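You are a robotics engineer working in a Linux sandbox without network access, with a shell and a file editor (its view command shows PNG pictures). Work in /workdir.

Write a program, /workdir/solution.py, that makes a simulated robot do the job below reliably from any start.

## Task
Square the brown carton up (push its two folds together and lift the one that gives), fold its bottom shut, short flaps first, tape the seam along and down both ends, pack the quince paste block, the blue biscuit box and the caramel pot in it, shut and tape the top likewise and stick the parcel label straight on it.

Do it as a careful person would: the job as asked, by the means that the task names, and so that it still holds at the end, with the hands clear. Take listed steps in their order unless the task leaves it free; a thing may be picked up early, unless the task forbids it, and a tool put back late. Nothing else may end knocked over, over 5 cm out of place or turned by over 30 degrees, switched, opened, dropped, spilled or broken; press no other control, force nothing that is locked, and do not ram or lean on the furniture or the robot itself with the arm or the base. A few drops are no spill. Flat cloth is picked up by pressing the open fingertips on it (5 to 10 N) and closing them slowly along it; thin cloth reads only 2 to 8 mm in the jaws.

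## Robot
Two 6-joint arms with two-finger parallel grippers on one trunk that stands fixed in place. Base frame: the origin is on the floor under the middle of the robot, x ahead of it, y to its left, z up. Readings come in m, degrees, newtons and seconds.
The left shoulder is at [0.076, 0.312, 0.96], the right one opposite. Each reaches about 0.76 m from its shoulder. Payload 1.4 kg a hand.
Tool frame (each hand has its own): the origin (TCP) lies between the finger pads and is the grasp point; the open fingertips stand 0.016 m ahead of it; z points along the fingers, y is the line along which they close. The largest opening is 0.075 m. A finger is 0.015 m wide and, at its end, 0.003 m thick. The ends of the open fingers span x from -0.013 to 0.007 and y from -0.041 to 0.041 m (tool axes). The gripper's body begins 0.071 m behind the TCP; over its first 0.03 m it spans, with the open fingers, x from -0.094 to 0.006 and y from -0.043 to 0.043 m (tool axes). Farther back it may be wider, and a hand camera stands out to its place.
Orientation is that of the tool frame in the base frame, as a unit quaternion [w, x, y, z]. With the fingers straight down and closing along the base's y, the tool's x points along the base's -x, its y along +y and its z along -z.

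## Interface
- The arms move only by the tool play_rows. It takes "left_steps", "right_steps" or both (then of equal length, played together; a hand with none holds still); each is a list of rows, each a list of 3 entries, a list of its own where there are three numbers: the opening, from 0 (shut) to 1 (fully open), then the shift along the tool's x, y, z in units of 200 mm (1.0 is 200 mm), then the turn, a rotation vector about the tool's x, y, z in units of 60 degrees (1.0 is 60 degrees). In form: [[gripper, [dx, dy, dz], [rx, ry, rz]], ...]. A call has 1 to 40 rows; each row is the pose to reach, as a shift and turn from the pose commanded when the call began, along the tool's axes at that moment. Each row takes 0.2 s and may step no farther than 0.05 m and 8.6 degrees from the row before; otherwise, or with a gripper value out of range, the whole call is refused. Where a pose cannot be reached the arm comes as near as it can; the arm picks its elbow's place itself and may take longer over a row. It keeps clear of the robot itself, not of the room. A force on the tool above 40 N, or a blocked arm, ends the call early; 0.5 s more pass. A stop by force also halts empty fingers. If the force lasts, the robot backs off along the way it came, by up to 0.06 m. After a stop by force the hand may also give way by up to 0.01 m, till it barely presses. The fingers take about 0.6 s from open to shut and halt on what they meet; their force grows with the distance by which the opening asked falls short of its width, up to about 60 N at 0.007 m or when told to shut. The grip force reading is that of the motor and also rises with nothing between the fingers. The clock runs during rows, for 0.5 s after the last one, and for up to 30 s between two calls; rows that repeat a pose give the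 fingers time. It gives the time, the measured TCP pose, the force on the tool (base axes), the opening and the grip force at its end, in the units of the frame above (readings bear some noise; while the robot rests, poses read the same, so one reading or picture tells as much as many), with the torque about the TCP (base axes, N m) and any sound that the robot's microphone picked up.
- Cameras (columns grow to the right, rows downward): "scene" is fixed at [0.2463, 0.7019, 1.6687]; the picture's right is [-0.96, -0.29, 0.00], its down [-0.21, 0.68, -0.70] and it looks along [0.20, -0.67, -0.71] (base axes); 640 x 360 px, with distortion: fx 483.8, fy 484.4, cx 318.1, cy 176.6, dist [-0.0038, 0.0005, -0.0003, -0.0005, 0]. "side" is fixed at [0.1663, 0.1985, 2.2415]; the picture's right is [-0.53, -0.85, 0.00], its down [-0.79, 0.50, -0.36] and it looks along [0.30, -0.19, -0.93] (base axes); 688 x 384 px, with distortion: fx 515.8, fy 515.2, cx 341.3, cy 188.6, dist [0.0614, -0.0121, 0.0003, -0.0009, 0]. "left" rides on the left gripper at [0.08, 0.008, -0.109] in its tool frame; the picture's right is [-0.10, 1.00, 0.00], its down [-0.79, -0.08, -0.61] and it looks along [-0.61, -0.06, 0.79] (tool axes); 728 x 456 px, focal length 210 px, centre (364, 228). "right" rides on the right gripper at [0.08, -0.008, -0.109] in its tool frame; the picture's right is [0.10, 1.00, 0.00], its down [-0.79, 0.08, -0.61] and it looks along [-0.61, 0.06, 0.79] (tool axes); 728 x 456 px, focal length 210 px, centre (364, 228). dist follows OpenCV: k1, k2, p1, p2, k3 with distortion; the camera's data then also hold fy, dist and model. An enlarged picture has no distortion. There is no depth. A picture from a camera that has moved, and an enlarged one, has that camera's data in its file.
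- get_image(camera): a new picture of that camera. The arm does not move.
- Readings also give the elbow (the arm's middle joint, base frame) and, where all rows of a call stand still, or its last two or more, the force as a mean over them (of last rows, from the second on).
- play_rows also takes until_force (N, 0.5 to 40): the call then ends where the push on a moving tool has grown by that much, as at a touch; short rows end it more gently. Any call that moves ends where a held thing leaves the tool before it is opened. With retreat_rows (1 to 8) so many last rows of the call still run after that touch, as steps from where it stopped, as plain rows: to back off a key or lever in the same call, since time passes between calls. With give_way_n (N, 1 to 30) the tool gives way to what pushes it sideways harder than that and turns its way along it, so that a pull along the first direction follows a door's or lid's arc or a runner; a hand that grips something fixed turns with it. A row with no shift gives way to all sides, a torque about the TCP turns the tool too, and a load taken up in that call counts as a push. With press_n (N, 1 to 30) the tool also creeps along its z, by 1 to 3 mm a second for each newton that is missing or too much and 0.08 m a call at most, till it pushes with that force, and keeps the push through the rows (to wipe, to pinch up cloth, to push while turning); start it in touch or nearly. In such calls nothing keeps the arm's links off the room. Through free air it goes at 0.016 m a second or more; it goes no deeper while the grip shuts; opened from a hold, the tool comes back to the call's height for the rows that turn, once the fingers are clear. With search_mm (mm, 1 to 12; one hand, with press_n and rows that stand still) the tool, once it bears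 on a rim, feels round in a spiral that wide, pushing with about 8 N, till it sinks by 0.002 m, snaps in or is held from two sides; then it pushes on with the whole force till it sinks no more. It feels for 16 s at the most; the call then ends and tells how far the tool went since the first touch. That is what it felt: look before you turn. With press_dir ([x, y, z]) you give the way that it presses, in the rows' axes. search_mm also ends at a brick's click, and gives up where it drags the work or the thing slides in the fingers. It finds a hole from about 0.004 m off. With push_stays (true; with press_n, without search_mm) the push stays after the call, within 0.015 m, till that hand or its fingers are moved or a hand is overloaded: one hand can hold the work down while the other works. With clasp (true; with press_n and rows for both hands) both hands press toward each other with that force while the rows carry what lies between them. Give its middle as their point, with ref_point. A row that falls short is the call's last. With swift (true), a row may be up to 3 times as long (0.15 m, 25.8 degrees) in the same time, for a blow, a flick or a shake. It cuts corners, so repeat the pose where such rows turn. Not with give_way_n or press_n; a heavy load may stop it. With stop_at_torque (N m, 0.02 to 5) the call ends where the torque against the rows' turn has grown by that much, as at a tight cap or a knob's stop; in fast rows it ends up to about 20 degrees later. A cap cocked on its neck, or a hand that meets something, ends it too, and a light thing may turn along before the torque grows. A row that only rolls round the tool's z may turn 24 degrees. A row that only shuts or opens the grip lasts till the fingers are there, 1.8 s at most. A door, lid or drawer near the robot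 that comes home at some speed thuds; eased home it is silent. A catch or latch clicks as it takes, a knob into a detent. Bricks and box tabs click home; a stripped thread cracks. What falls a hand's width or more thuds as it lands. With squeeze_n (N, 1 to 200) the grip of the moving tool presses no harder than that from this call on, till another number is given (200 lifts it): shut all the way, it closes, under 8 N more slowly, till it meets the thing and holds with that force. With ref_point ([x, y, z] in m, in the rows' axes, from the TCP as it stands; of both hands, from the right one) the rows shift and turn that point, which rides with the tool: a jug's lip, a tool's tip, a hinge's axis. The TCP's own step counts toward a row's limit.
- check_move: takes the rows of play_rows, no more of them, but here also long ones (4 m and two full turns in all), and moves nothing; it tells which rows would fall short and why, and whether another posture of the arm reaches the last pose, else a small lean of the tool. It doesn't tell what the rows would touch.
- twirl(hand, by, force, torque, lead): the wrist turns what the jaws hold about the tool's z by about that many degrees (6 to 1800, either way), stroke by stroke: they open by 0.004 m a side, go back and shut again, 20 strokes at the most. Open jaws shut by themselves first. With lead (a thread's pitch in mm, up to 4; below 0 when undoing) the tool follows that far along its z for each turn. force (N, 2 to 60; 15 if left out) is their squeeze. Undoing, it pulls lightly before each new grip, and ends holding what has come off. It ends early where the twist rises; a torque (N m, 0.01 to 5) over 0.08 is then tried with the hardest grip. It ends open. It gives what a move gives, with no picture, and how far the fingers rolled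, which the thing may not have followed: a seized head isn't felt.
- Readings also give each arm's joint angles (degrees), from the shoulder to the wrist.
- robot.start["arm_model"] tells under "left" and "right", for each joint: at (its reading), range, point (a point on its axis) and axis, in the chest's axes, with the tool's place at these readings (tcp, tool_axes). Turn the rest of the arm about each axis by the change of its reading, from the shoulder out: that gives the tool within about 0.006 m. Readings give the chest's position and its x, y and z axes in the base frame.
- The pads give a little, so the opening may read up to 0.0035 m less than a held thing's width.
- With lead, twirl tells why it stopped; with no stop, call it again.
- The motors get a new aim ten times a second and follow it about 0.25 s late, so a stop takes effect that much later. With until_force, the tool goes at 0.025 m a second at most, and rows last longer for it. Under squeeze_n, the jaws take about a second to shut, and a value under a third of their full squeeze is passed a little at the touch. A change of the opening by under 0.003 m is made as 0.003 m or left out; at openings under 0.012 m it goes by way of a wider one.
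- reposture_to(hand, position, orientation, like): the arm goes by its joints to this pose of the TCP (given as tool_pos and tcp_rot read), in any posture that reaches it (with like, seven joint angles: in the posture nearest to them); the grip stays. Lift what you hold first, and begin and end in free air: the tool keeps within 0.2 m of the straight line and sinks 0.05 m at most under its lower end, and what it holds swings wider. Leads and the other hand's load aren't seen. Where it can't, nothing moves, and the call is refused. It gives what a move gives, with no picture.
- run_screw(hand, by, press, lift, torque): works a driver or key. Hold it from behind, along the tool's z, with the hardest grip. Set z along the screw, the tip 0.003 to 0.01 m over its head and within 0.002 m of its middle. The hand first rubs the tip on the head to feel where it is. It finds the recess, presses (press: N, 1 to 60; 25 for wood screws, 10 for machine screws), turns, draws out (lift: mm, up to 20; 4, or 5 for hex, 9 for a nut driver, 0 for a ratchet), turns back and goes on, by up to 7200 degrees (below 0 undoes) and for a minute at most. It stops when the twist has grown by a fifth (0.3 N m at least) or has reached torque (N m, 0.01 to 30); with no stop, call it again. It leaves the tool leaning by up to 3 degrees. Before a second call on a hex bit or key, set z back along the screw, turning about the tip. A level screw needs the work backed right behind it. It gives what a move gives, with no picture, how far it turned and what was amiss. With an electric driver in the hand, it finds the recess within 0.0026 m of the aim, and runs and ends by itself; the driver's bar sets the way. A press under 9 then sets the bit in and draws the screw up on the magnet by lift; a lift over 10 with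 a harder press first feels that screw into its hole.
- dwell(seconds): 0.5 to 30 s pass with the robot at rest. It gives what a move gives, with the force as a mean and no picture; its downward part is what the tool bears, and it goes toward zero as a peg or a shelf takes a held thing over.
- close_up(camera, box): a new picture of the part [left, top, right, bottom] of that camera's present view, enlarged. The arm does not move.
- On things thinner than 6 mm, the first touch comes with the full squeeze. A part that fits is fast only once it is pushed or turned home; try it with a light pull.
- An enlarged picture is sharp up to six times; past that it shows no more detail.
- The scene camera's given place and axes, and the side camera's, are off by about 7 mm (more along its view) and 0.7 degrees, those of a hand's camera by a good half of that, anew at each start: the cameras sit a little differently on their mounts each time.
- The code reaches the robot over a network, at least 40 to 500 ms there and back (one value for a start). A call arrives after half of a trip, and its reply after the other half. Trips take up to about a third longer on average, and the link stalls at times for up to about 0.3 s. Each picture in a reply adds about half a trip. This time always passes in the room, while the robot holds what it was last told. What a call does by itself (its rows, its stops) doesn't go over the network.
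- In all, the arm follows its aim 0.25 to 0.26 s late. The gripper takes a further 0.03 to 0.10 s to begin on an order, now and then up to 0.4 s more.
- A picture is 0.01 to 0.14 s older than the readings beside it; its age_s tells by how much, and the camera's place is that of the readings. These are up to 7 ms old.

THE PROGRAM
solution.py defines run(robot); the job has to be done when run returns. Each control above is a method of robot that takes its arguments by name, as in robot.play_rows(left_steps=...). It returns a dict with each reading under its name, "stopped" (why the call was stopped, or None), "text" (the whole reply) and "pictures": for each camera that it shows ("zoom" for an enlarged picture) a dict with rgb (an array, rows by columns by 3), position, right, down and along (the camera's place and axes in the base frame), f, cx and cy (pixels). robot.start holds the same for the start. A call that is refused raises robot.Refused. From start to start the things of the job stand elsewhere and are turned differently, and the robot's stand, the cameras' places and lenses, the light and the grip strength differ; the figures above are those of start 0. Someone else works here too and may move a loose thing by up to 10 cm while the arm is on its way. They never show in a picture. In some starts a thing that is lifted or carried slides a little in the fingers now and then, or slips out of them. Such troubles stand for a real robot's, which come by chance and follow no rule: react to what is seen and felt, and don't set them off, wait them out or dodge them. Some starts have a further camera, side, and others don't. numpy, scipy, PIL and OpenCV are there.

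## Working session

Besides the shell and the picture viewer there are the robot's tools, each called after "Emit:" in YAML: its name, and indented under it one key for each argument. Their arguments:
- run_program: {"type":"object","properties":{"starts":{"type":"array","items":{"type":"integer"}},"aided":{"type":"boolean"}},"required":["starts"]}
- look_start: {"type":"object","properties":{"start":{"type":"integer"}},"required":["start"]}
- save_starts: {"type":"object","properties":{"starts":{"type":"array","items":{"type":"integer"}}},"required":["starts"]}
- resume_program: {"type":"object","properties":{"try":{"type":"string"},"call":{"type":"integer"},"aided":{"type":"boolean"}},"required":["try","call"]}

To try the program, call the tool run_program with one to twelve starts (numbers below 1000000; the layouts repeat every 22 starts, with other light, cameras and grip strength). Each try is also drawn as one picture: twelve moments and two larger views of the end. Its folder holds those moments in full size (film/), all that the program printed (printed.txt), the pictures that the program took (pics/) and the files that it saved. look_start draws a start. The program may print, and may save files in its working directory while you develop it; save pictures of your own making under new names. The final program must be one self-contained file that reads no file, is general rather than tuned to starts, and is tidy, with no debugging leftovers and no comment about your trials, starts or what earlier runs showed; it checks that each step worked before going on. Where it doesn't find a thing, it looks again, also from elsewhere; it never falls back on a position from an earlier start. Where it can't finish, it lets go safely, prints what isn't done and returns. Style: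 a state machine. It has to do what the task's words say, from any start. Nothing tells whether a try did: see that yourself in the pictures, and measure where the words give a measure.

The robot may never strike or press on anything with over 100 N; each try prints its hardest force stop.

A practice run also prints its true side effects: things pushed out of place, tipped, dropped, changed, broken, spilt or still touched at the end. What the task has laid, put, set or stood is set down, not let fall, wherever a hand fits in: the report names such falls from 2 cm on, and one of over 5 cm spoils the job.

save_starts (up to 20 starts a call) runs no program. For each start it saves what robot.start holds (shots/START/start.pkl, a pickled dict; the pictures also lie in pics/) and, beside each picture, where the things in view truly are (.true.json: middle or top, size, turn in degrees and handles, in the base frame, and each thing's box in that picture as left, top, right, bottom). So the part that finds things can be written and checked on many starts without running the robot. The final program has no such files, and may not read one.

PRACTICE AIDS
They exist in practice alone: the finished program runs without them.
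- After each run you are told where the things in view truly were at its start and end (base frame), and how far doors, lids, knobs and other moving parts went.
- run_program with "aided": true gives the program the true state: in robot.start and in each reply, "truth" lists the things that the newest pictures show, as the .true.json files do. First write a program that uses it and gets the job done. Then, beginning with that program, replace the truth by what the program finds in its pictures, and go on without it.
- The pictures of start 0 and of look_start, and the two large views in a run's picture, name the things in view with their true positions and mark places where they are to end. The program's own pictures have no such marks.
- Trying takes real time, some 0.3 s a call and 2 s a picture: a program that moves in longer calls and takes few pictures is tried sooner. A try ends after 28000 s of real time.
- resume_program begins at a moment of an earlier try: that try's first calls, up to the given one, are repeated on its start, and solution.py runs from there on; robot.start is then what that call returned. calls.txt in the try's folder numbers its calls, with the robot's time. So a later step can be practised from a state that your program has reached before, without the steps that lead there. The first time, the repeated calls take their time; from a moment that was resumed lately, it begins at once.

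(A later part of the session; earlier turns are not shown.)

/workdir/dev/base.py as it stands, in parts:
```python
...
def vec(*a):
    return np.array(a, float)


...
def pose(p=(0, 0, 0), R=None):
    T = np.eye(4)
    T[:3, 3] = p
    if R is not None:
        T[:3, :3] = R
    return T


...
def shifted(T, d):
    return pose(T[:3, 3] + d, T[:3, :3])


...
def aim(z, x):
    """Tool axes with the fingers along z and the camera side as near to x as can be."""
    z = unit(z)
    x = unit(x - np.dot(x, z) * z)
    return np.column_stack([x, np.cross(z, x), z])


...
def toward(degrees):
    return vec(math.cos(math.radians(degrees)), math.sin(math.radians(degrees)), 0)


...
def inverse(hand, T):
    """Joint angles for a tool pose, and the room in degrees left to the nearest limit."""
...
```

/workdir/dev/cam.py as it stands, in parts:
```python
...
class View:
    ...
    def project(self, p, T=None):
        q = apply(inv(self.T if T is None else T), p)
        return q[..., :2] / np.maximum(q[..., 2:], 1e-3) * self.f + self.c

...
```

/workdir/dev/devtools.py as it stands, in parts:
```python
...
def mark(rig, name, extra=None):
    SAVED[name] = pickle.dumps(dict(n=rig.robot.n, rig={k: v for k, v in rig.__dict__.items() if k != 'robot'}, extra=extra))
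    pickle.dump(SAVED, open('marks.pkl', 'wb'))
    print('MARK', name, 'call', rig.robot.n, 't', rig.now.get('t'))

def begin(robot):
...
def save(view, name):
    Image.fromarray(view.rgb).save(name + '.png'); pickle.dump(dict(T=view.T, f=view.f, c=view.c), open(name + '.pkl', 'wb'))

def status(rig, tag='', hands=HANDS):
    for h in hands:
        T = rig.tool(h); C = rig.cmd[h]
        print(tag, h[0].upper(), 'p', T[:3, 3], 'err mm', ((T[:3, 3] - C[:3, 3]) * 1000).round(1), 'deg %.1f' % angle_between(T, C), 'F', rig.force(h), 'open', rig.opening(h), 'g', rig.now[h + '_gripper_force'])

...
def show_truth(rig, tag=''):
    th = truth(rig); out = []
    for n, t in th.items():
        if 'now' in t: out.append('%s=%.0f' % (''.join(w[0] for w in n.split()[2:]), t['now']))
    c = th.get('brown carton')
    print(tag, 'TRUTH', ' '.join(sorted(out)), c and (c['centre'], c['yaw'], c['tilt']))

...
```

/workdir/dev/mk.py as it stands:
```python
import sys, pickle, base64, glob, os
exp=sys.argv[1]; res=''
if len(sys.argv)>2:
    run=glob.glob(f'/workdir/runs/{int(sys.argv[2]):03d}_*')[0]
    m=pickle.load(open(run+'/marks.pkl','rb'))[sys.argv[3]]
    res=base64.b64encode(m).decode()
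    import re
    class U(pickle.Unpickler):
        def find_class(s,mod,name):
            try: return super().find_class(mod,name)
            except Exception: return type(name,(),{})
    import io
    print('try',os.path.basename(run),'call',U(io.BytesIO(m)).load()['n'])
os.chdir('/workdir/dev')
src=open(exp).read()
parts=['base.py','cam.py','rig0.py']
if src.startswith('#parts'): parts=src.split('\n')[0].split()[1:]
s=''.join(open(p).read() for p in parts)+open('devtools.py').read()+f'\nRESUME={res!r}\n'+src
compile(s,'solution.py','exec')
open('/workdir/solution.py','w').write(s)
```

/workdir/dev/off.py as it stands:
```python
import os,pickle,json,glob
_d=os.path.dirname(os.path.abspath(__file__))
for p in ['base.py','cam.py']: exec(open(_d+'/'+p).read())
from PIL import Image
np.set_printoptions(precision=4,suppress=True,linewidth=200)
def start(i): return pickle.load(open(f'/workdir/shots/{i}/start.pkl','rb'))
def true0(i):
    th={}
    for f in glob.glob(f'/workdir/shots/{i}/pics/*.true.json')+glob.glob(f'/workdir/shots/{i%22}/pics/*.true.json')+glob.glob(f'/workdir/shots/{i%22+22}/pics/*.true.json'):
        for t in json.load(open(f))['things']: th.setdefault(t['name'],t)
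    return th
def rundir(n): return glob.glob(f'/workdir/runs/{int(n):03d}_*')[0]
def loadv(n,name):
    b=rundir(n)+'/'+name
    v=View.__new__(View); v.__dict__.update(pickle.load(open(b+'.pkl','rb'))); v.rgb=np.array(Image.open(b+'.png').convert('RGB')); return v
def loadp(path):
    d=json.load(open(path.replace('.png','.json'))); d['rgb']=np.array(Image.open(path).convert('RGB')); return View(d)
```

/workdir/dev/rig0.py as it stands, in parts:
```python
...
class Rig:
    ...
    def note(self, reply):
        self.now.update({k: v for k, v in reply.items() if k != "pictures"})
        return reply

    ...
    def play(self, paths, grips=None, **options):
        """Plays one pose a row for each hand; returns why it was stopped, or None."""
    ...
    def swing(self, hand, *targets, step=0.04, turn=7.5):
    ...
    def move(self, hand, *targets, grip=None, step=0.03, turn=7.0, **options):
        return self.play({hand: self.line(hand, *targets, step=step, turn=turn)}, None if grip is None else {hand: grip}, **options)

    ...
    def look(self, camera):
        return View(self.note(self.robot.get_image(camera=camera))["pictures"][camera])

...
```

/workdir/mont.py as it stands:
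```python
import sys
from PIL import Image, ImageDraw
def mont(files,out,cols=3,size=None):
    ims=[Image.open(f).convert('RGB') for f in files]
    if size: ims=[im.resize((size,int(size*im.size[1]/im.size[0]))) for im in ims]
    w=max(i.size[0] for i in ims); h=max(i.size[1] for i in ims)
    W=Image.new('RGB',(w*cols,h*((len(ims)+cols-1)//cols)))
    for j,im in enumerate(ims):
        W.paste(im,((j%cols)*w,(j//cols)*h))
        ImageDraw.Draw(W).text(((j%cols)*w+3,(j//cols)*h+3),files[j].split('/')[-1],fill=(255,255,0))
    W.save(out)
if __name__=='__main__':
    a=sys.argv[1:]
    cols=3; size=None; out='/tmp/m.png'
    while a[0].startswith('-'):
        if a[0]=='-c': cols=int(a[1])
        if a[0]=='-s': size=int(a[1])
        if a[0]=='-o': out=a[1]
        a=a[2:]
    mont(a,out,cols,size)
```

Emit:
run_program:
  starts: [13]
  aided: true

```text
start 13: the program ran to its end; ended at 39 s after 26 calls; force stops 0; side effects: none; picture: runs/005_start13/film.png
truly, at the start (base frame, m): brown carton middle [0.475, -0.08, 0.742], turned -90.0 degrees; quince paste block middle [0.361, 0.182, 0.758], turned -178.0 degrees; brown carton inside top [0.43, -0.08, 0.813], turned -90.0 degrees; blue biscuit box middle [0.61, 0.275, 0.761], turned -114.0 degrees; caramel pot middle [0.45, 0.358, 0.764], turned 125.0 degrees; parcel label middle [0.665, 0.11, 0.815], turned -90.0 degrees; brown carton front bottom flap middle [0.389, -0.08, 0.742], turned to 0.0 degrees (shut 90.0, open 0.0); brown carton left bottom flap middle [0.393, -0.045, 0.748], turned to 0.0 degrees (shut 90.0, open 0.0); brown carton back bottom flap middle [0.389, -0.22, 0.751], turned to 0.0 degrees (shut 90.0, open 0.0); brown carton right bottom flap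 middle [0.393, -0.255, 0.744], turned to -0.0 degrees (shut 90.0, open 0.0); brown carton left wall middle [0.475, -0.045, 0.748], turned to 2.0 degrees (shut 90.0, open 0.0); brown carton back wall middle [0.475, -0.22, 0.751], turned to 178.0 degrees (shut 90.0, open 0.0); brown carton right wall middle [0.475, -0.255, 0.744], turned to 2.0 degrees (shut 90.0, open 0.0); brown carton left top flap middle [0.557, -0.045, 0.748], turned to 0.0 degrees (shut 90.0, open 0.0); brown carton front top flap middle [0.561, -0.08, 0.742], turned to 0.0 degrees (shut 90.0, open 0.0); brown carton back top flap middle [0.561, -0.22, 0.751], turned to 0.0 degrees (shut 90.0, open 0.0)
truly, at the end (base frame, m): brown carton middle [0.475, -0.08, 0.742], turned -90.0 degrees; quince paste block middle [0.361, 0.182, 0.758], turned -178.0 degrees; brown carton inside top [0.43, -0.08, 0.813], turned -90.0 degrees; blue biscuit box middle [0.61, 0.275, 0.761], turned -114.0 degrees; caramel pot middle [0.45, 0.358, 0.764], turned 125.0 degrees; parcel label middle [0.665, 0.11, 0.815], turned -90.0 degrees; red tape gun middle [0.514, -0.466, 0.769], turned 10.0 degrees; brown carton right wall middle [0.475, -0.255, 0.744], turned to 2.0 degrees (shut 90.0, open 0.0); brown carton left bottom flap middle [0.393, -0.045, 0.748], turned to 0.0 degrees (shut 90.0, open 0.0); brown carton right top flap middle [0.557, -0.255, 0.744], turned to -0.0 degrees (shut 90.0, open 0.0); brown carton right bottom flap middle [0.393, -0.255, 0.744], turned to -0.0 degrees (shut 90.0, open 0.0); brown carton back wall middle [0.475, -0.22, 0.751], turned to 178.0 degrees (shut 90.0, open 0.0); brown carton left wall middle [0.475, -0.045, 0.748], turned to 2.0 degrees (shut 90.0, open 0.0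); brown carton front bottom flap middle [0.389, -0.08, 0.742], turned to 0.0 degrees (shut 90.0, open 0.0); brown carton back top flap middle [0.561, -0.22, 0.751], turned to 0.0 degrees (shut 90.0, open 0.0); brown carton back bottom flap middle [0.389, -0.22, 0.751], turned to 0.0 degrees (shut 90.0, open 0.0)
truly, parts that move: brown carton front bottom flap turns from 90 (shut) to 0 (open) degrees: 0 at the start, 0 to 0 on the way, 0 at the end; brown carton left bottom flap turns from 90 (shut) to 0 (open) degrees: 0 at the start, 0 to 0 on the way, 0 at the end; brown carton back bottom flap turns from 90 (shut) to 0 (open) degrees: 0 at the start, 0 to 0 on the way, 0 at the end; brown carton right bottom flap turns from 90 (shut) to 0 (open) degrees: -0 at the start, -0 to -0 on the way, -0 at the end; brown carton left wall turns from 90 (shut) to 0 (open) degrees: 2 at the start, 2 to 2 on the way, 2 at the end; brown carton back wall turns from 90 (shut) to 0 (open) degrees: 178 at the start, 178 to 178 on the way, 178 at the end; brown carton right wall turns from 90 (shut) to 0 (open) degrees: 2 at the start, 2 to 2 on the way, 2 at the end; brown carton left top flap turns from 90 (shut) to 0 (open) degrees: 0 at the start, 0 to 0 on the way, 0 at the end
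15.0 (array([  -5.514 ,   21.359 ,   79.2618,   68.1203,   88.9202, -101.7124]), 16.2876307771146)
0 R p [ 0.4779 -0.38    0.9853] err mm [-0.1  0.5  0.3] deg 0.7 F [ 1.6 -0.1  1.1] open 0.075 g 0.0
15.0 (array([  -7.4757,   31.4768,   88.2351,   33.9182,   86.6643, -101.1088]), 16.891215657645176)
1 R p [ 0.5664 -0.4008  0.9058] err mm [-0.6 -0.6  3.5] deg 0.6 F [-5.1  0.8 -0.9] open 0.075 g 0.1
15.0 (array([  9.3352,  55.905 ,  60.1432,  31.6159, 137.3846, -17.3813]), np.float64(35.14320051418509))
2 R p [ 0.6178 -0.3398  0.883 ] err mm [-0.5  1.5  0.6] deg 0.3 F [-6.3 -1.9  0.3] open 0.075 g 0.0
15.0 (array([ -33.196 ,   26.8929,  102.2287,   23.4033,   40.151 , -102.0936]), 15.906406218976116)
3 R p [ 0.5114 -0.4764  0.9031] err mm [0.1 0.1 1.4] deg 0.3 F [-0.5 -0.7  0.3] open 0.075 g 0.1
15.0 (array([ 10.0313,  53.2445,  63.1451,  58.1274, 143.7683,  12.1179]), 29.87262719340967)
4 R p [ 0.524  -0.3476  0.881 ] err mm [-3.5  0.4  1.2] deg 0.6 F [-5.6 -2.3 -0.1] open 0.075 g 0.2
13.5 (array([ -39.7529,   47.1848,   63.2774,   65.7462,   53.242 , -101.498 ]), 16.501993433370984)
5 R p [ 0.4788 -0.5614  0.8778] err mm [ 1.8  0.9 -0.2] deg 0.3 F [ 1.1 -0.7  1.2] open 0.075 g 0.1
{'name': 'red tape gun', 'centre': [0.514, -0.466, 0.769], 'size': [0.307, 0.125, 0.058], 'yaw': 10.0, 'tilt': 0, 'foot_top_z': [0.74, 0.798], 'handles': [[0.425, -0.499, 0.769]]} None ['brown carton', 'quince paste block', 'brown carton inside', 'blue biscuit box', 'caramel pot', 'parcel label', 'red tape gun', 'brown carton right wall', 'brown carton left bottom flap', 'brown carton right top flap', 'brown carton right bottom flap', 'brown carton back wall', 'brown carton left wall', 'brown carton front bottom flap', 'brown carton back top flap', 'brown carton back bottom flap']
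```

```bash
cd /workdir; python3 mont.py -s 640 runs/004*/side_gun.png runs/004*/scene_gun*.png runs/005*/hz?.png
```

```text
(no output)
```

View /tmp/m.png

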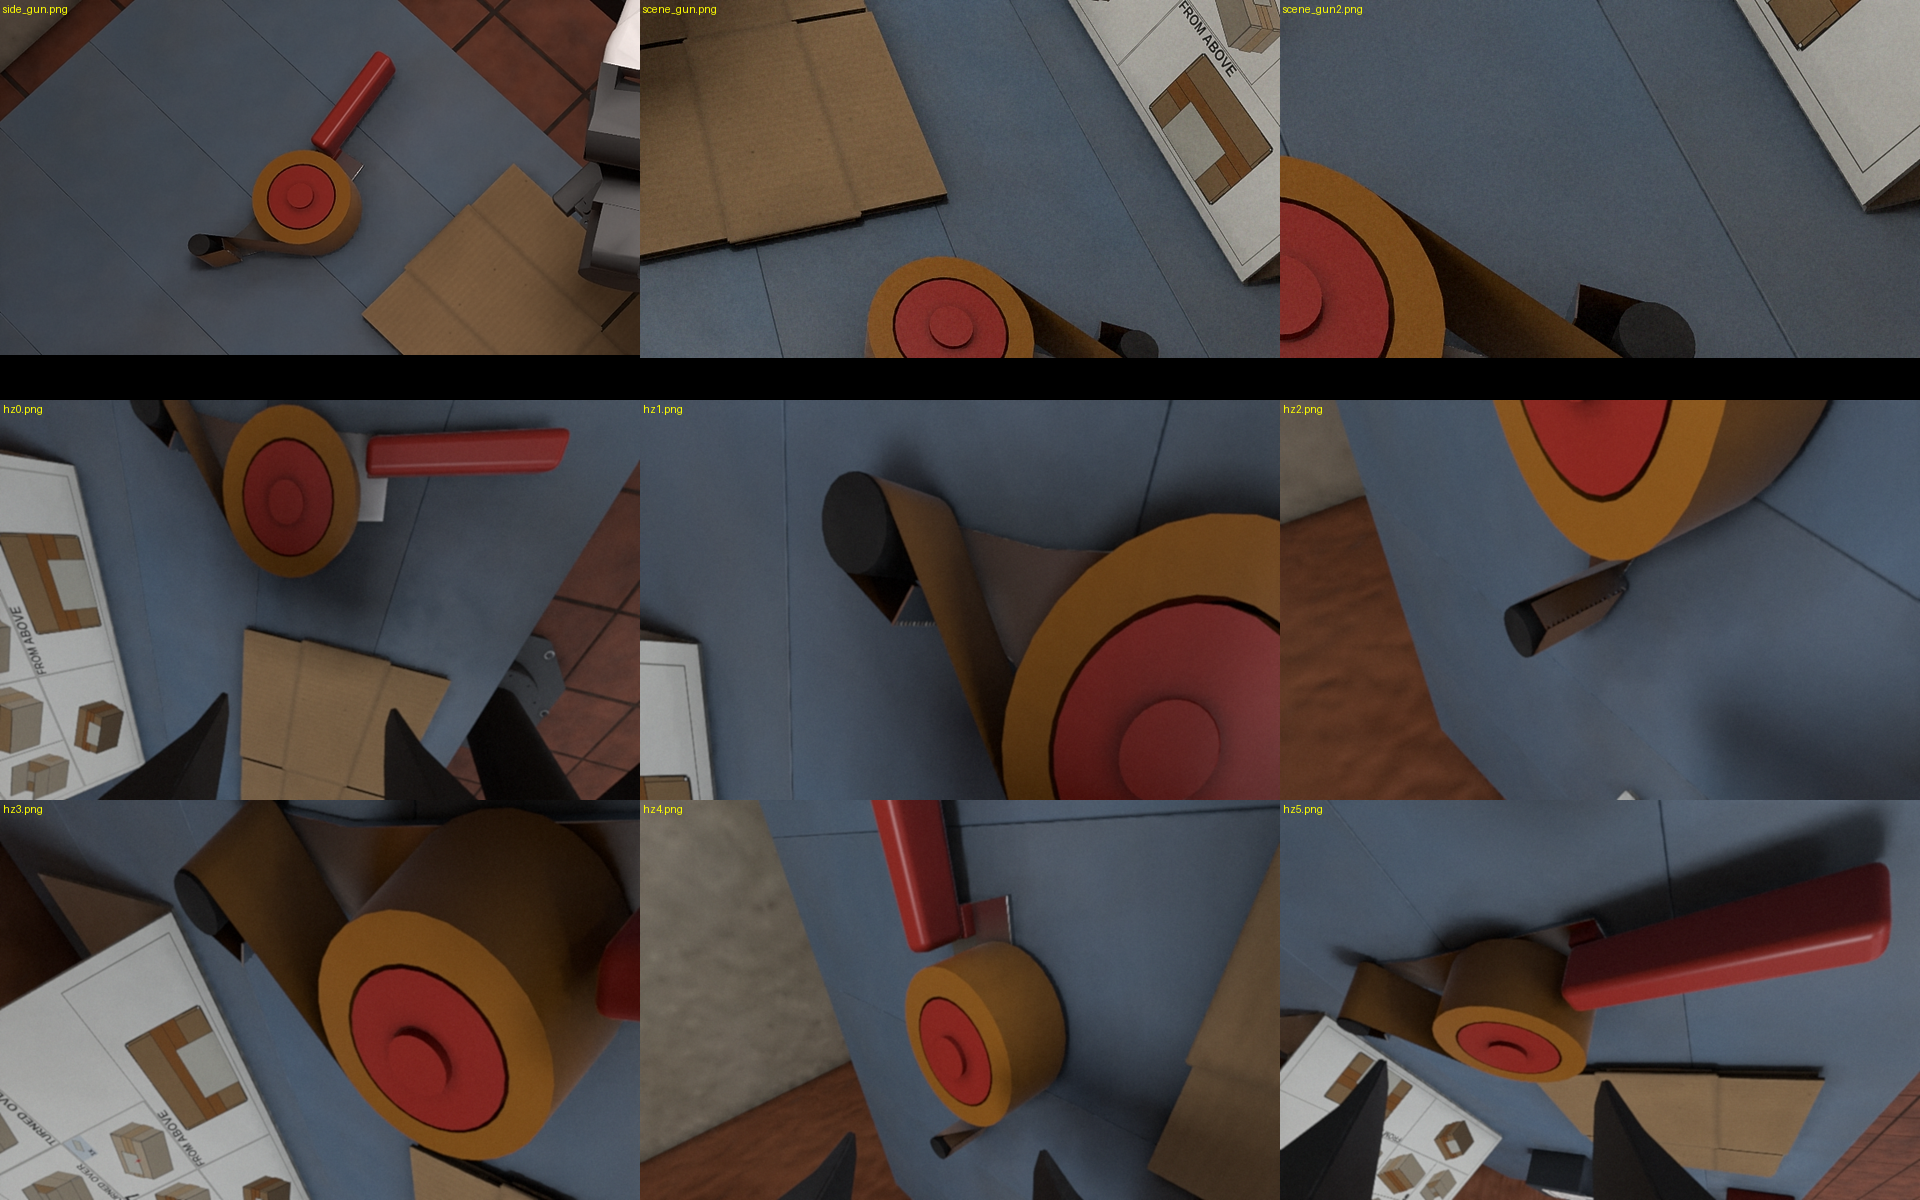

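```bash
cd /workdir/dev && cat >> off.py <<'E'
def ortho(v,origin,ex,ey,xr,yr,res,grid=0.02):
    """image columns along ex, rows along -ey"""
    xs=np.arange(xr[0],xr[1],res); ys=np.arange(yr[1],yr[0],-res)
    P=np.asarray(origin)+xs[None,:,None]*ex+ys[:,None,None]*ey
    uv=v.project(P).astype('f4'); im=cv2.remap(v.rgb,uv[...,0],uv[...,1],cv2.INTER_LINEAR)
    im=np.clip((im/255.)**0.7*255*1.15,0,255).astype('u1')
    if grid:
        for g in np.arange(math.ceil(xr[0]/grid),xr[1]/grid):
            c=int(round((g*grid-xr[0])/res))
            if c<im.shape[1]: im[::5,c]=(255,255,0); cv2.putText(im,'%d'%round(g*grid*1000),(c+1,10),0,0.35,(255,255,255),1)
        for g in np.arange(math.ceil(yr[0]/grid),yr[1]/grid):
            r=int(round((yr[1]-g*grid)/res))
            if r<im.shape[0]: im[r,::5]=(255,255,0); cv2.putText(im,'%d'%round(g*grid*1000),(1,r-1),0,0.35,(255,255,255),1)
    return im
def put(ims,cols=2,out='/tmp/m.png'):
    h=max(i.shape[0] for i in ims); w=max(i.shape[1] for i in ims)
    W=np.zeros((h*((len(ims)+cols-1)//cols),w*cols,3),'u1')
    for j,i in enumerate(ims): W[(j//cols)*h:(j//cols)*h+i.shape[0],(j%cols)*w:(j%cols)*w+i.shape[1]]=i if i.ndim==3 else i[...,None]
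    Image.fromarray(W).save(out)
E
python3 - <<'E'
from off import *
ex,ey=toward(10),toward(100)
ims=[]
for v,z in [(loadv(4,'side_gun'),0.794),(loadv(5,'h0'),0.794),(loadv(5,'h0'),0.743),(loadv(5,'hz1'),0.794)]:
    ims.append(ortho(v,vec(0.514,-0.466,z),ex,ey,(-0.18,0.18),(-0.1,0.1),0.0004))
put(ims)
E
cd ..; python3 mont.py -o /tmp/m2.png -s 600 runs/005*/sc[0-5].png
```

```text
(no output)
```

View /tmp/m.png

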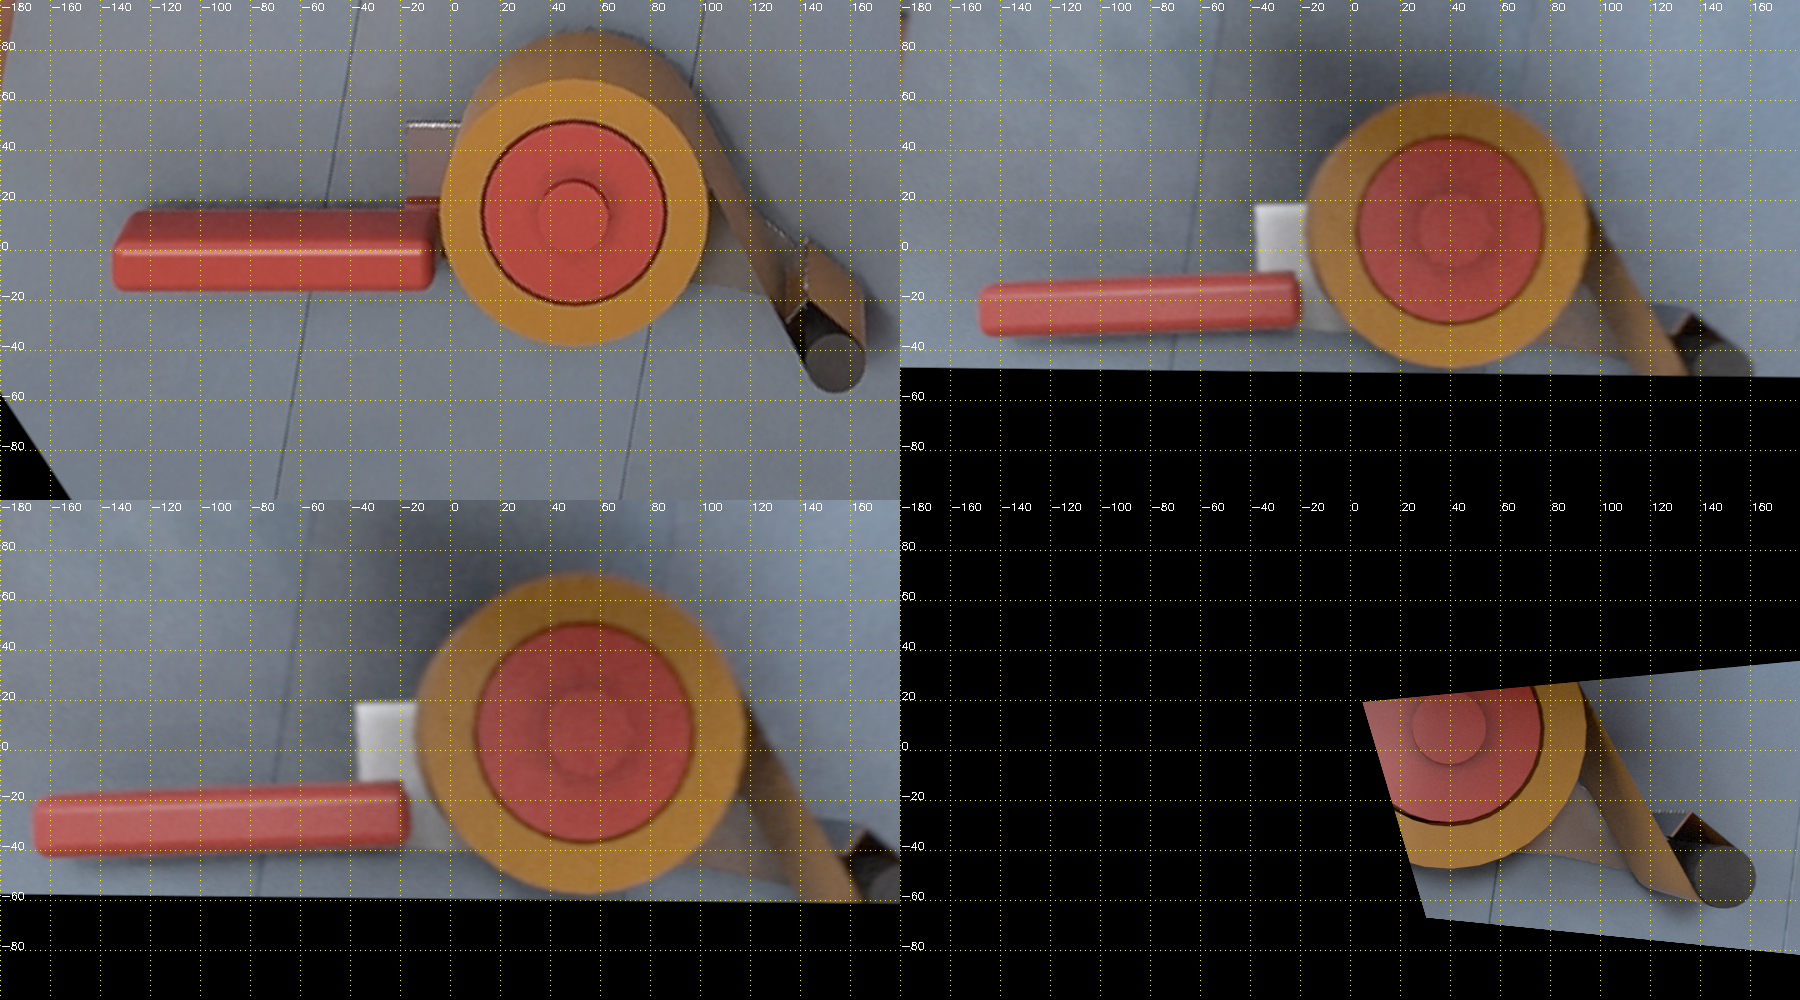

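View /tmp/m2.png

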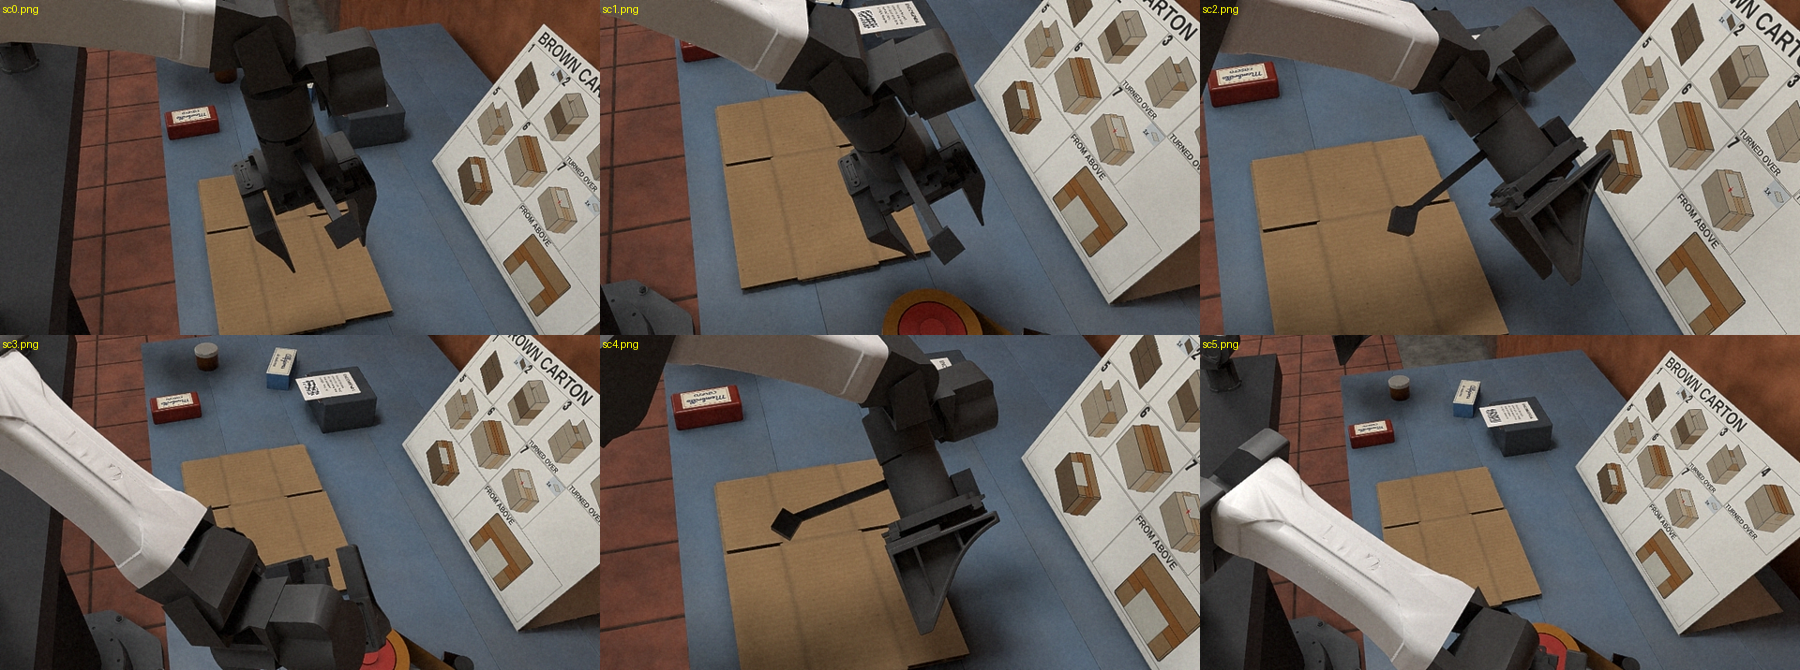

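```bash
cd /workdir
cd dev && cat > e2.py <<'E'
def tip(p,R): return pose(vec(*p)-R@vec(0.003,0,0.016),R)
def run(robot):
    rig,_=begin(robot)
    cx=0.475; yl=0.025; yh=-0.185; yr=-0.325
    RL=aim((0.15,-0.45,-1),-Y); RR=aim((0,0.45,-1),Y)
    L=tip((cx,yl+0.012,0.741),RL); R=tip((cx,yr-0.015,0.741),RR)
    print(inverse('left',L),inverse('right',R))
    rig.play({'left':rig.swing('left',shifted(L,0.12*Z),shifted(L,0.03*Z)),'right':rig.swing('right',shifted(R,0.12*Z),shifted(R,0.03*Z))},{'left':0.75,'right':0.75})
    status(rig,'above')
    for dz in (0.01,0.005,0.0,-0.005,-0.01):
        rig.play({'left':[shifted(L,dz*Z)],'right':[shifted(R,dz*Z)]}); status(rig,'dz%.3f'%dz)
    save(rig.look('left'),'a_l'); save(rig.look('right'),'a_r'); save(rig.look('scene'),'a_s')
    mark(rig,'down')
    rig.play({'left':[shifted(L,-0.002*Z-0.012*Y)],'right':[shifted(R,-0.002*Z+0.008*Y)]}); status(rig,'in')
    for i in range(1,5):
        rig.play({'right':[shifted(R,-0.002*Z+(0.008+0.006*i)*Y)]}); status(rig,'push%d'%i); show_truth(rig)
    save(rig.look('scene'),'b_s')
    for a in (5,10,20,35,50,70,90):
        p=(cx,yh-0.12*math.cos(math.radians(a))+0.003,0.741+0.12*math.sin(math.radians(a)))
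        rig.move('right',tip(p,RR),step=0.01); status(rig,'a%d'%a); show_truth(rig)
        if a in (20,90): save(rig.look('scene'),'c%d'%a)
    mark(rig,'up')
    rig.move('right',shifted(rig.cmd['right'],vec(0,-0.1,0.0)),step=0.01); show_truth(rig)
    for i in range(3):
        rig.note(rig.robot.dwell(seconds=2)); show_truth(rig)
    save(rig.look('scene'),'d')
E
python3 mk.py e2.py
```

```text
(no output)
```

Emit:
run_program:
  starts: [13]
  aided: true

```text
start 13: the program ran to its end; ended at 37 s after 29 calls; force stops 1, the hardest at 40 N; side effects: gal carton left is still touched; picture: runs/006_start13/film.png
truly, at the start (base frame, m): brown carton middle [0.475, -0.08, 0.742], turned -90.0 degrees; quince paste block middle [0.361, 0.182, 0.758], turned -178.0 degrees; brown carton inside top [0.43, -0.08, 0.813], turned -90.0 degrees; blue biscuit box middle [0.61, 0.275, 0.761], turned -114.0 degrees; caramel pot middle [0.45, 0.358, 0.764], turned 125.0 degrees; parcel label middle [0.665, 0.11, 0.815], turned -90.0 degrees; brown carton front bottom flap middle [0.389, -0.08, 0.742], turned to 0.0 degrees (shut 90.0, open 0.0); brown carton left bottom flap middle [0.393, -0.045, 0.748], turned to 0.0 degrees (shut 90.0, open 0.0); brown carton back bottom flap middle [0.389, -0.22, 0.751], turned to 0.0 degrees (shut 90.0, open 0.0); brown carton right bottom flap middle [0.393, -0.255, 0.744], turned to -0.0 degrees (shut 90.0, open 0.0); brown carton left wall middle [0.475, -0.045, 0.748], turned to 2.0 degrees (shut 90.0, open 0.0); brown carton back wall middle [0.475, -0.22, 0.751], turned to 178.0 degrees (shut 90.0, open 0.0); brown carton right wall middle [0.475, -0.255, 0.744], turned to 2.0 degrees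 (shut 90.0, open 0.0); brown carton left top flap middle [0.557, -0.045, 0.748], turned to 0.0 degrees (shut 90.0, open 0.0); brown carton front top flap middle [0.561, -0.08, 0.742], turned to 0.0 degrees (shut 90.0, open 0.0); brown carton back top flap middle [0.561, -0.22, 0.751], turned to 0.0 degrees (shut 90.0, open 0.0)
truly, at the end (base frame, m): brown carton middle [0.475, -0.081, 0.742], turned -90.0 degrees; quince paste block middle [0.361, 0.182, 0.758], turned -178.0 degrees; brown carton inside top [0.43, -0.081, 0.813], turned -90.0 degrees; blue biscuit box middle [0.61, 0.275, 0.761], turned -114.0 degrees; caramel pot middle [0.45, 0.358, 0.764], turned 125.0 degrees; parcel label middle [0.665, 0.11, 0.815], turned -90.0 degrees; brown carton left wall middle [0.475, -0.046, 0.748], turned to 2.0 degrees (shut 90.0, open 0.0); brown carton left bottom flap middle [0.392, -0.046, 0.748], turned to 0.0 degrees (shut 90.0, open 0.0); brown carton left top flap middle [0.557, -0.046, 0.748], turned to 0.0 degrees (shut 90.0, open 0.0); brown carton right wall middle [0.475, -0.256, 0.744], turned to 2.0 degrees (shut 90.0, open 0.0); brown carton back wall middle [0.475, -0.221, 0.751], turned to 178.0 degrees (shut 90.0, open 0.0); brown carton front bottom flap middle [0.388, -0.081, 0.742], turned to 0.0 degrees (shut 90.0, open 0.0); brown carton front top flap middle [0.561, -0.081, 0.742], turned to 0.0 degrees (shut 90.0, open 0.0); brown carton right top flap middle [0.558, -0.256, 0.744], turned to -0.0 degrees (shut 90.0, open 0.0); brown carton right bottom flap middle [0.393, -0.256, 0.744], turned to -0.0 degrees (shut 90.0, open 0.0); brown carton back top flap middle [0.561, -0.221, 0.751], turned to 0.0 degrees (shut 90.0, open 0.0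)
truly, parts that move: brown carton front bottom flap turns from 90 (shut) to 0 (open) degrees: 0 at the start, 0 to 0 on the way, 0 at the end; brown carton left bottom flap turns from 90 (shut) to 0 (open) degrees: 0 at the start, 0 to 0 on the way, 0 at the end; brown carton back bottom flap turns from 90 (shut) to 0 (open) degrees: 0 at the start, 0 to 0 on the way, 0 at the end; brown carton right bottom flap turns from 90 (shut) to 0 (open) degrees: -0 at the start, -0 to -0 on the way, -0 at the end; brown carton left wall turns from 90 (shut) to 0 (open) degrees: 2 at the start, 2 to 2 on the way, 2 at the end; brown carton back wall turns from 90 (shut) to 0 (open) degrees: 178 at the start, 178 to 178 on the way, 178 at the end; brown carton right wall turns from 90 (shut) to 0 (open) degrees: 2 at the start, 2 to 2 on the way, 2 at the end; brown carton left top flap turns from 90 (shut) to 0 (open) degrees: 0 at the start, 0 to 0 on the way, 0 at the end
lw=2 rbf=-0 ([0.475, -0.081, 0.742], -90.0, 0)
   [call 18 play_rows] stops so far: 1, the hardest at 40 N
a20 L p [0.474  0.0331 0.7592] err mm [ 1.  -1.1  7. ] deg 0.7 F [-1.1  0.2  1.2] open 0.056 g 0.1
a20 R p [ 0.4758 -0.3044  0.7901] err mm [ 0.8 -0.3 -5.3] deg 0.2 F [ 1.7 -0.9 -0.8] open 0.056 g 0.0
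 TRUTH bbf=0 btf=0 bw=178 fbf=0 ftf=0 lbf=0 ltf=0 lw=2 rbf=-0 ([0.475, -0.081, 0.742], -90.0, 0)
   [call 20 play_rows] stops so far: 1, the hardest at 40 N
a35 L p [0.4741 0.0331 0.7592] err mm [ 1.1 -1.1  7. ] deg 0.7 F [-0.5 -0.2  0.8] open 0.056 g 0.0
a35 R p [ 0.4754 -0.2911  0.8178] err mm [ 0.4 -1.5 -5.4] deg 0.3 F [-0.8  0.1 -0.3] open 0.056 g 0.0
 TRUTH bbf=0 btf=0 bw=178 fbf=0 ftf=0 lbf=0 ltf=0 lw=2 rbf=-0 ([0.475, -0.081, 0.742], -90.0, 0)
   [call 21 play_rows] stops so far: 1, the hardest at 40 N
a50 L p [0.4741 0.0332 0.7592] err mm [ 1.1 -1.   7. ] deg 0.7 F [-0.6  1.   1.1] open 0.056 g 0.0
a50 R p [ 0.4754 -0.2708  0.8405] err mm [ 0.4 -2.4 -5.8] deg 0.4 F [-2.5  0.2  0.8] open 0.056 g 0.1
 TRUTH bbf=0 btf=0 bw=178 fbf=0 ftf=0 lbf=0 ltf=0 lw=2 rbf=-0 ([0.475, -0.081, 0.742], -90.0, 0)
   [call 22 play_rows] stops so far: 1, the hardest at 40 N
a70 L p [0.4741 0.0331 0.7592] err mm [ 1.1 -1.1  7. ] deg 0.7 F [-1.2  0.1  0.6] open 0.056 g 0.1
a70 R p [ 0.4754 -0.234   0.8611] err mm [ 0.4 -1.7 -6. ] deg 0.7 F [ 1.2 -0.4 -0.1] open 0.056 g 0.0
 TRUTH bbf=0 btf=0 bw=178 fbf=0 ftf=0 lbf=0 ltf=0 lw=2 rbf=-0 ([0.475, -0.081, 0.742], -90.0, 0)
   [call 23 play_rows] stops so far: 1, the hardest at 40 N
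a90 L p [0.474  0.0331 0.7592] err mm [ 1.  -1.1  7. ] deg 0.7 F [-1.1  0.7  1.9] open 0.056 g 0.0
a90 R p [ 0.474  -0.1931  0.8681] err mm [-1.  -1.8 -6.3] deg 0.8 F [ 0.8  0.5 -0.5] open 0.056 g 0.0
 TRUTH bbf=0 btf=0 bw=178 fbf=0 ftf=0 lbf=0 ltf=0 lw=2 rbf=-0 ([0.475, -0.081, 0.742], -90.0, 0)
MARK up call 24 t 24.9
   [call 25 play_rows] stops so far: 1, the hardest at 40 N
 TRUTH btf=0 bw=178 fbf=0 ftf=0 lbf=0 ltf=0 lw=2 rbf=-0 rtf=-0 rw=2 ([0.475, -0.081, 0.742], -90.0, 0)
   [call 26 dwell] stops so far: 1, the hardest at 40 N
 TRUTH btf=0 bw=178 fbf=0 ftf=0 lbf=0 ltf=0 lw=2 rbf=-0 rtf=-0 rw=2 ([0.475, -0.081, 0.742], -90.0, 0)
   [call 27 dwell] stops so far: 1, the hardest at 40 N
 TRUTH btf=0 bw=178 fbf=0 ftf=0 lbf=0 ltf=0 lw=2 rbf=-0 rtf=-0 rw=2 ([0.475, -0.081, 0.742], -90.0, 0)
   [call 28 dwell] stops so far: 1, the hardest at 40 N
 TRUTH btf=0 bw=178 fbf=0 ftf=0 lbf=0 ltf=0 lw=2 rbf=-0 rtf=-0 rw=2 ([0.475, -0.081, 0.742], -90.0, 0)
```

```bash
cd /workdir; cat runs/006*/printed.txt | cut -c1-200 | head -60; python3 mont.py -s 600 runs/006*/{a_l,a_r,b_s,c20,c90,d}.png
```

```text
(array([ 20.3664,  48.6564,  99.5564,  15.2335,  70.4885, 111.4162]), 6.583775528822997) (array([-20.8031,  58.2329,  78.6847,  52.1626,  67.4424,  67.3823]), 35.8373942876064)
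above L p [0.4736 0.0467 0.7868] err mm [0.6 0.5 2.6] deg 0.3 F [-0.5  0.2  1.1] open 0.056 g 0.1
above R p [ 0.4767 -0.347   0.7882] err mm [1.7 2.3 3.8] deg 0.4 F [ 0.5 -1.   0.5] open 0.056 g 0.0
   [call 2 play_rows] stops so far: 1, the hardest at 40 N | stopped in row 1 (right hand): the force on the tool passed its limit at 40 N (the readings are from after the stop); the commanded pose is
dz0.010 L p [0.4728 0.0473 0.7773] err mm [0. 0. 0.] deg 0.0 F [ 0.   0.3 -1.6] open 0.056 g 0.0
dz0.010 R p [ 0.4775 -0.3476  0.7856] err mm [0. 0. 0.] deg 0.0 F [ 1.1 -0.1  0.5] open 0.056 g 0.1
   [call 3 play_rows] stops so far: 1, the hardest at 40 N
dz0.005 L p [0.4747 0.0449 0.7676] err mm [ 1.7 -1.3  8.4] deg 0.9 F [-0.1  0.7  0.9] open 0.056 g 0.0
dz0.005 R p [ 0.4783 -0.3496  0.7837] err mm [ 3.3 -0.3 24.3] deg 1.6 F [-0.7  0.   8.5] open 0.0558 g 0.1
   [call 4 play_rows] stops so far: 1, the hardest at 40 N
dz0.000 L p [0.474  0.0458 0.7613] err mm [ 1.  -0.4  7.1] deg 0.6 F [-0.8 -0.4  0.9] open 0.056 g 0.0
dz0.000 R p [ 0.4784 -0.3492  0.7832] err mm [ 3.4  0.1 28.8] deg 1.7 F [-5.4  0.3 11.9] open 0.0557 g 0.0
   [call 5 play_rows] stops so far: 1, the hardest at 40 N
dz-0.005 L p [0.4742 0.0456 0.7553] err mm [ 1.2 -0.6  6.1] deg 0.4 F [-1.8  2.   3.5] open 0.056 g 0.0
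dz-0.005 R p [ 0.4811 -0.3497  0.7825] err mm [ 6.1 -0.4 33.1] deg 2.3 F [-6.3  2.6 11.2] open 0.0557 g 0.0
   [call 6 play_rows] stops so far: 1, the hardest at 40 N
dz-0.010 L p [0.4741 0.0456 0.7552] err mm [ 1.1 -0.6 11. ] deg 0.4 F [-3.4  3.1  4.7] open 0.056 g 0.1
dz-0.010 R p [ 0.4869 -0.352   0.7812] err mm [11.9 -2.7 36.8] deg 3.5 F [-3.8  1.4 14.5] open 0.0557 g 0.0
MARK down call 9 t 8.4
   [call 10 play_rows] stops so far: 1, the hardest at 40 N
in L p [0.4739 0.0333 0.7591] err mm [ 0.9 -0.9  6.9] deg 0.9 F [-3.6  1.1  1.5] open 0.056 g 0.1
in R p [ 0.4876 -0.3488  0.7813] err mm [12.6 -7.5 28.9] deg 3.9 F [-1.5 -1.6 11.3] open 0.0558 g 0.1
   [call 11 play_rows] stops so far: 1, the hardest at 40 N
push1 L p [0.474  0.0331 0.7592] err mm [ 1.  -1.1  7. ] deg 0.7 F [-1.2  0.9  1.3] open 0.056 g 0.0
push1 R p [ 0.4909 -0.3464  0.7806] err mm [ 15.9 -11.1  28.2] deg 4.6 F [-1.8 -2.7 11.9] open 0.0558 g 0.1
 TRUTH bbf=0 btf=0 bw=178 fbf=0 ftf=0 lbf=0 ltf=0 lw=2 rbf=-0 ([0.475, -0.081, 0.742], -90.0, 0)
   [call 12 play_rows] stops so far: 1, the hardest at 40 N
push2 L p [0.4741 0.0331 0.7592] err mm [ 1.1 -1.1  7. ] deg 0.7 F [-2.2  0.9  0.4] open 0.056 g 0.1
push2 R p [ 0.4932 -0.3439  0.7797] err mm [ 18.2 -14.6  27.3] deg 4.9 F [-1.9 -3.8 12.7] open 0.0558 g 0.0
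 TRUTH bbf=0 btf=0 bw=178 fbf=0 ftf=0 lbf=0 ltf=0 lw=2 rbf=-0 ([0.475, -0.081, 0.742], -90.0, 0)
   [call 13 play_rows] stops so far: 1, the hardest at 40 N
push3 L p [0.4741 0.0332 0.7592] err mm [ 1.1 -1.   7. ] deg 0.8 F [-0.6  0.1  0.1] open 0.056 g 0.0
push3 R p [ 0.4968 -0.3388  0.7778] err mm [ 21.8 -15.5  25.4] deg 5.9 F [-0.9 -3.8  9. ] open 0.0558 g 0.0
 TRUTH bbf=0 btf=0 bw=178 fbf=0 ftf=0 lbf=0 ltf=0 lw=2 rbf=-0 ([0.475, -0.081, 0.742], -90.0, 0)
   [call 14 play_rows] stops so far: 1, the hardest at 40 N
push4 L p [0.4741 0.0331 0.7592] err mm [ 1.1 -1.1  7. ] deg 0.7 F [-0.7  0.2 -0.2] open 0.056 g 0.1
push4 R p [ 0.499  -0.3349  0.7768] err mm [ 24.  -17.6  24.4] deg 6.4 F [-2.6 -2.1 10.9] open 0.0558 g 0.1
 TRUTH bbf=0 btf=0 bw=178 fbf=0 ftf=0 lbf=0 ltf=0 lw=2 rbf=-0 ([0.475, -0.081, 0.742], -90.0, 0)
   [call 16 play_rows] stops so far: 1, the hardest at 40 N
a5 L p [0.4741 0.0331 0.7592] err mm [ 1.1 -1.1  7. ] deg 0.7 F [-0.5  1.2  0.1] open 0.056 g 0.0
a5 R p [ 0.4945 -0.3216  0.7783] err mm [ 19.5 -10.8  13.5] deg 5.4 F [ 2.5 -2.6  5.5] open 0.0562 g 0.5
 TRUTH bbf=0 btf=0 bw=178 fbf=0 ftf=0 lbf=0 ltf=0 lw=2 rbf=-0 ([0.475, -0.081, 0.742], -90.0, 0)
   [call 17 play_rows] stops so far: 1, the hardest at 40 N
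a10 L p [0.474  0.0331 0.7592] err mm [ 1.  -1.1  7. ] deg 0.7 F [-1.4  0.5  1.4] open 0.056 g 0.0
a10 R p [ 0.4908 -0.3179  0.7799] err mm [15.8 -8.4  4.7] deg 4.5 F [ 4.4 -3.3  0.8] open 0.0562 g 0.2
 TRUTH bbf=0 btf=0 bw=178 fbf=0 ftf=0 lbf=0 ltf=0 lw=2 rbf=-0 ([0.475, -0.081, 0.742], -90.0, 0)
   [call 18 play_rows] stops so far: 1, the hardest at 40 N
a20 L p [0.474  0.0331 0.7592] err mm [ 1.  -1.1  7. ] deg 0.7 F [-1.1  0.2  1.2] open 0.056 g 0.1
a20 R p [ 0.4758 -0.3044  0.7901] err mm [ 0.8 -0.3 -5.3] deg 0.2 F [ 1.7 -0.9 -0.8] open 0.056 g 0.0
 TRUTH bbf=0 btf=0 bw=178 fbf=0 ftf=0 lbf=0 ltf=0 lw=2 rbf=-0 ([0.475, -0.081, 0.742], -90.0, 0)
   [call 20 play_rows] stops so far: 1, the hardest at 40 N
a35 L p [0.4741 0.0331 0.7592] err mm [ 1.1 -1.1  7. ] deg 0.7 F [-0.5 -0.2  0.8] open 0.056 g 0.0
a35 R p [ 0.4754 -0.2911  0.8178] err mm [ 0.4 -1.5 -5.4] deg 0.3 F [-0.8  0.1 -0.3] open 0.056 g 0.0
 TRUTH bbf=0 btf=0 bw=178 fbf=0 ftf=0 lbf=0 ltf=0 lw=2 rbf=-0 ([0.475, -0.081, 0.742], -90.0, 0)
   [call 21 play_rows] stops so far: 1, the hardest at 40 N
a50 L p [0.4741 0.0332 0.7592] err mm [ 1.1 -1.   7. ] deg 0.7 F [-0.6  1.   1.1] open 0.056 g 0.0
a50 R p [ 0.4754 -0.2708  0.8405] err mm [ 0.4 -2.4 -5.8] deg 0.4 F [-2.5  0.2  0.8] open 0.056 g 0.1
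 TRUTH bbf=0 btf=0 bw=178 fbf=0 ftf=0 lbf=0 ltf=0 lw=2 rbf=-0 ([0.475, -0.081, 0.742], -90.0, 0)
   [call 22 play_rows] stops so far: 1, the hardest at 40 N
a70 L p [0.4741 0.0331 0.7592] err mm [ 1.1 -1.1  7. ] deg 0.7 F [-1.2  0.1  0.6] open 0.056 g 0.1
```

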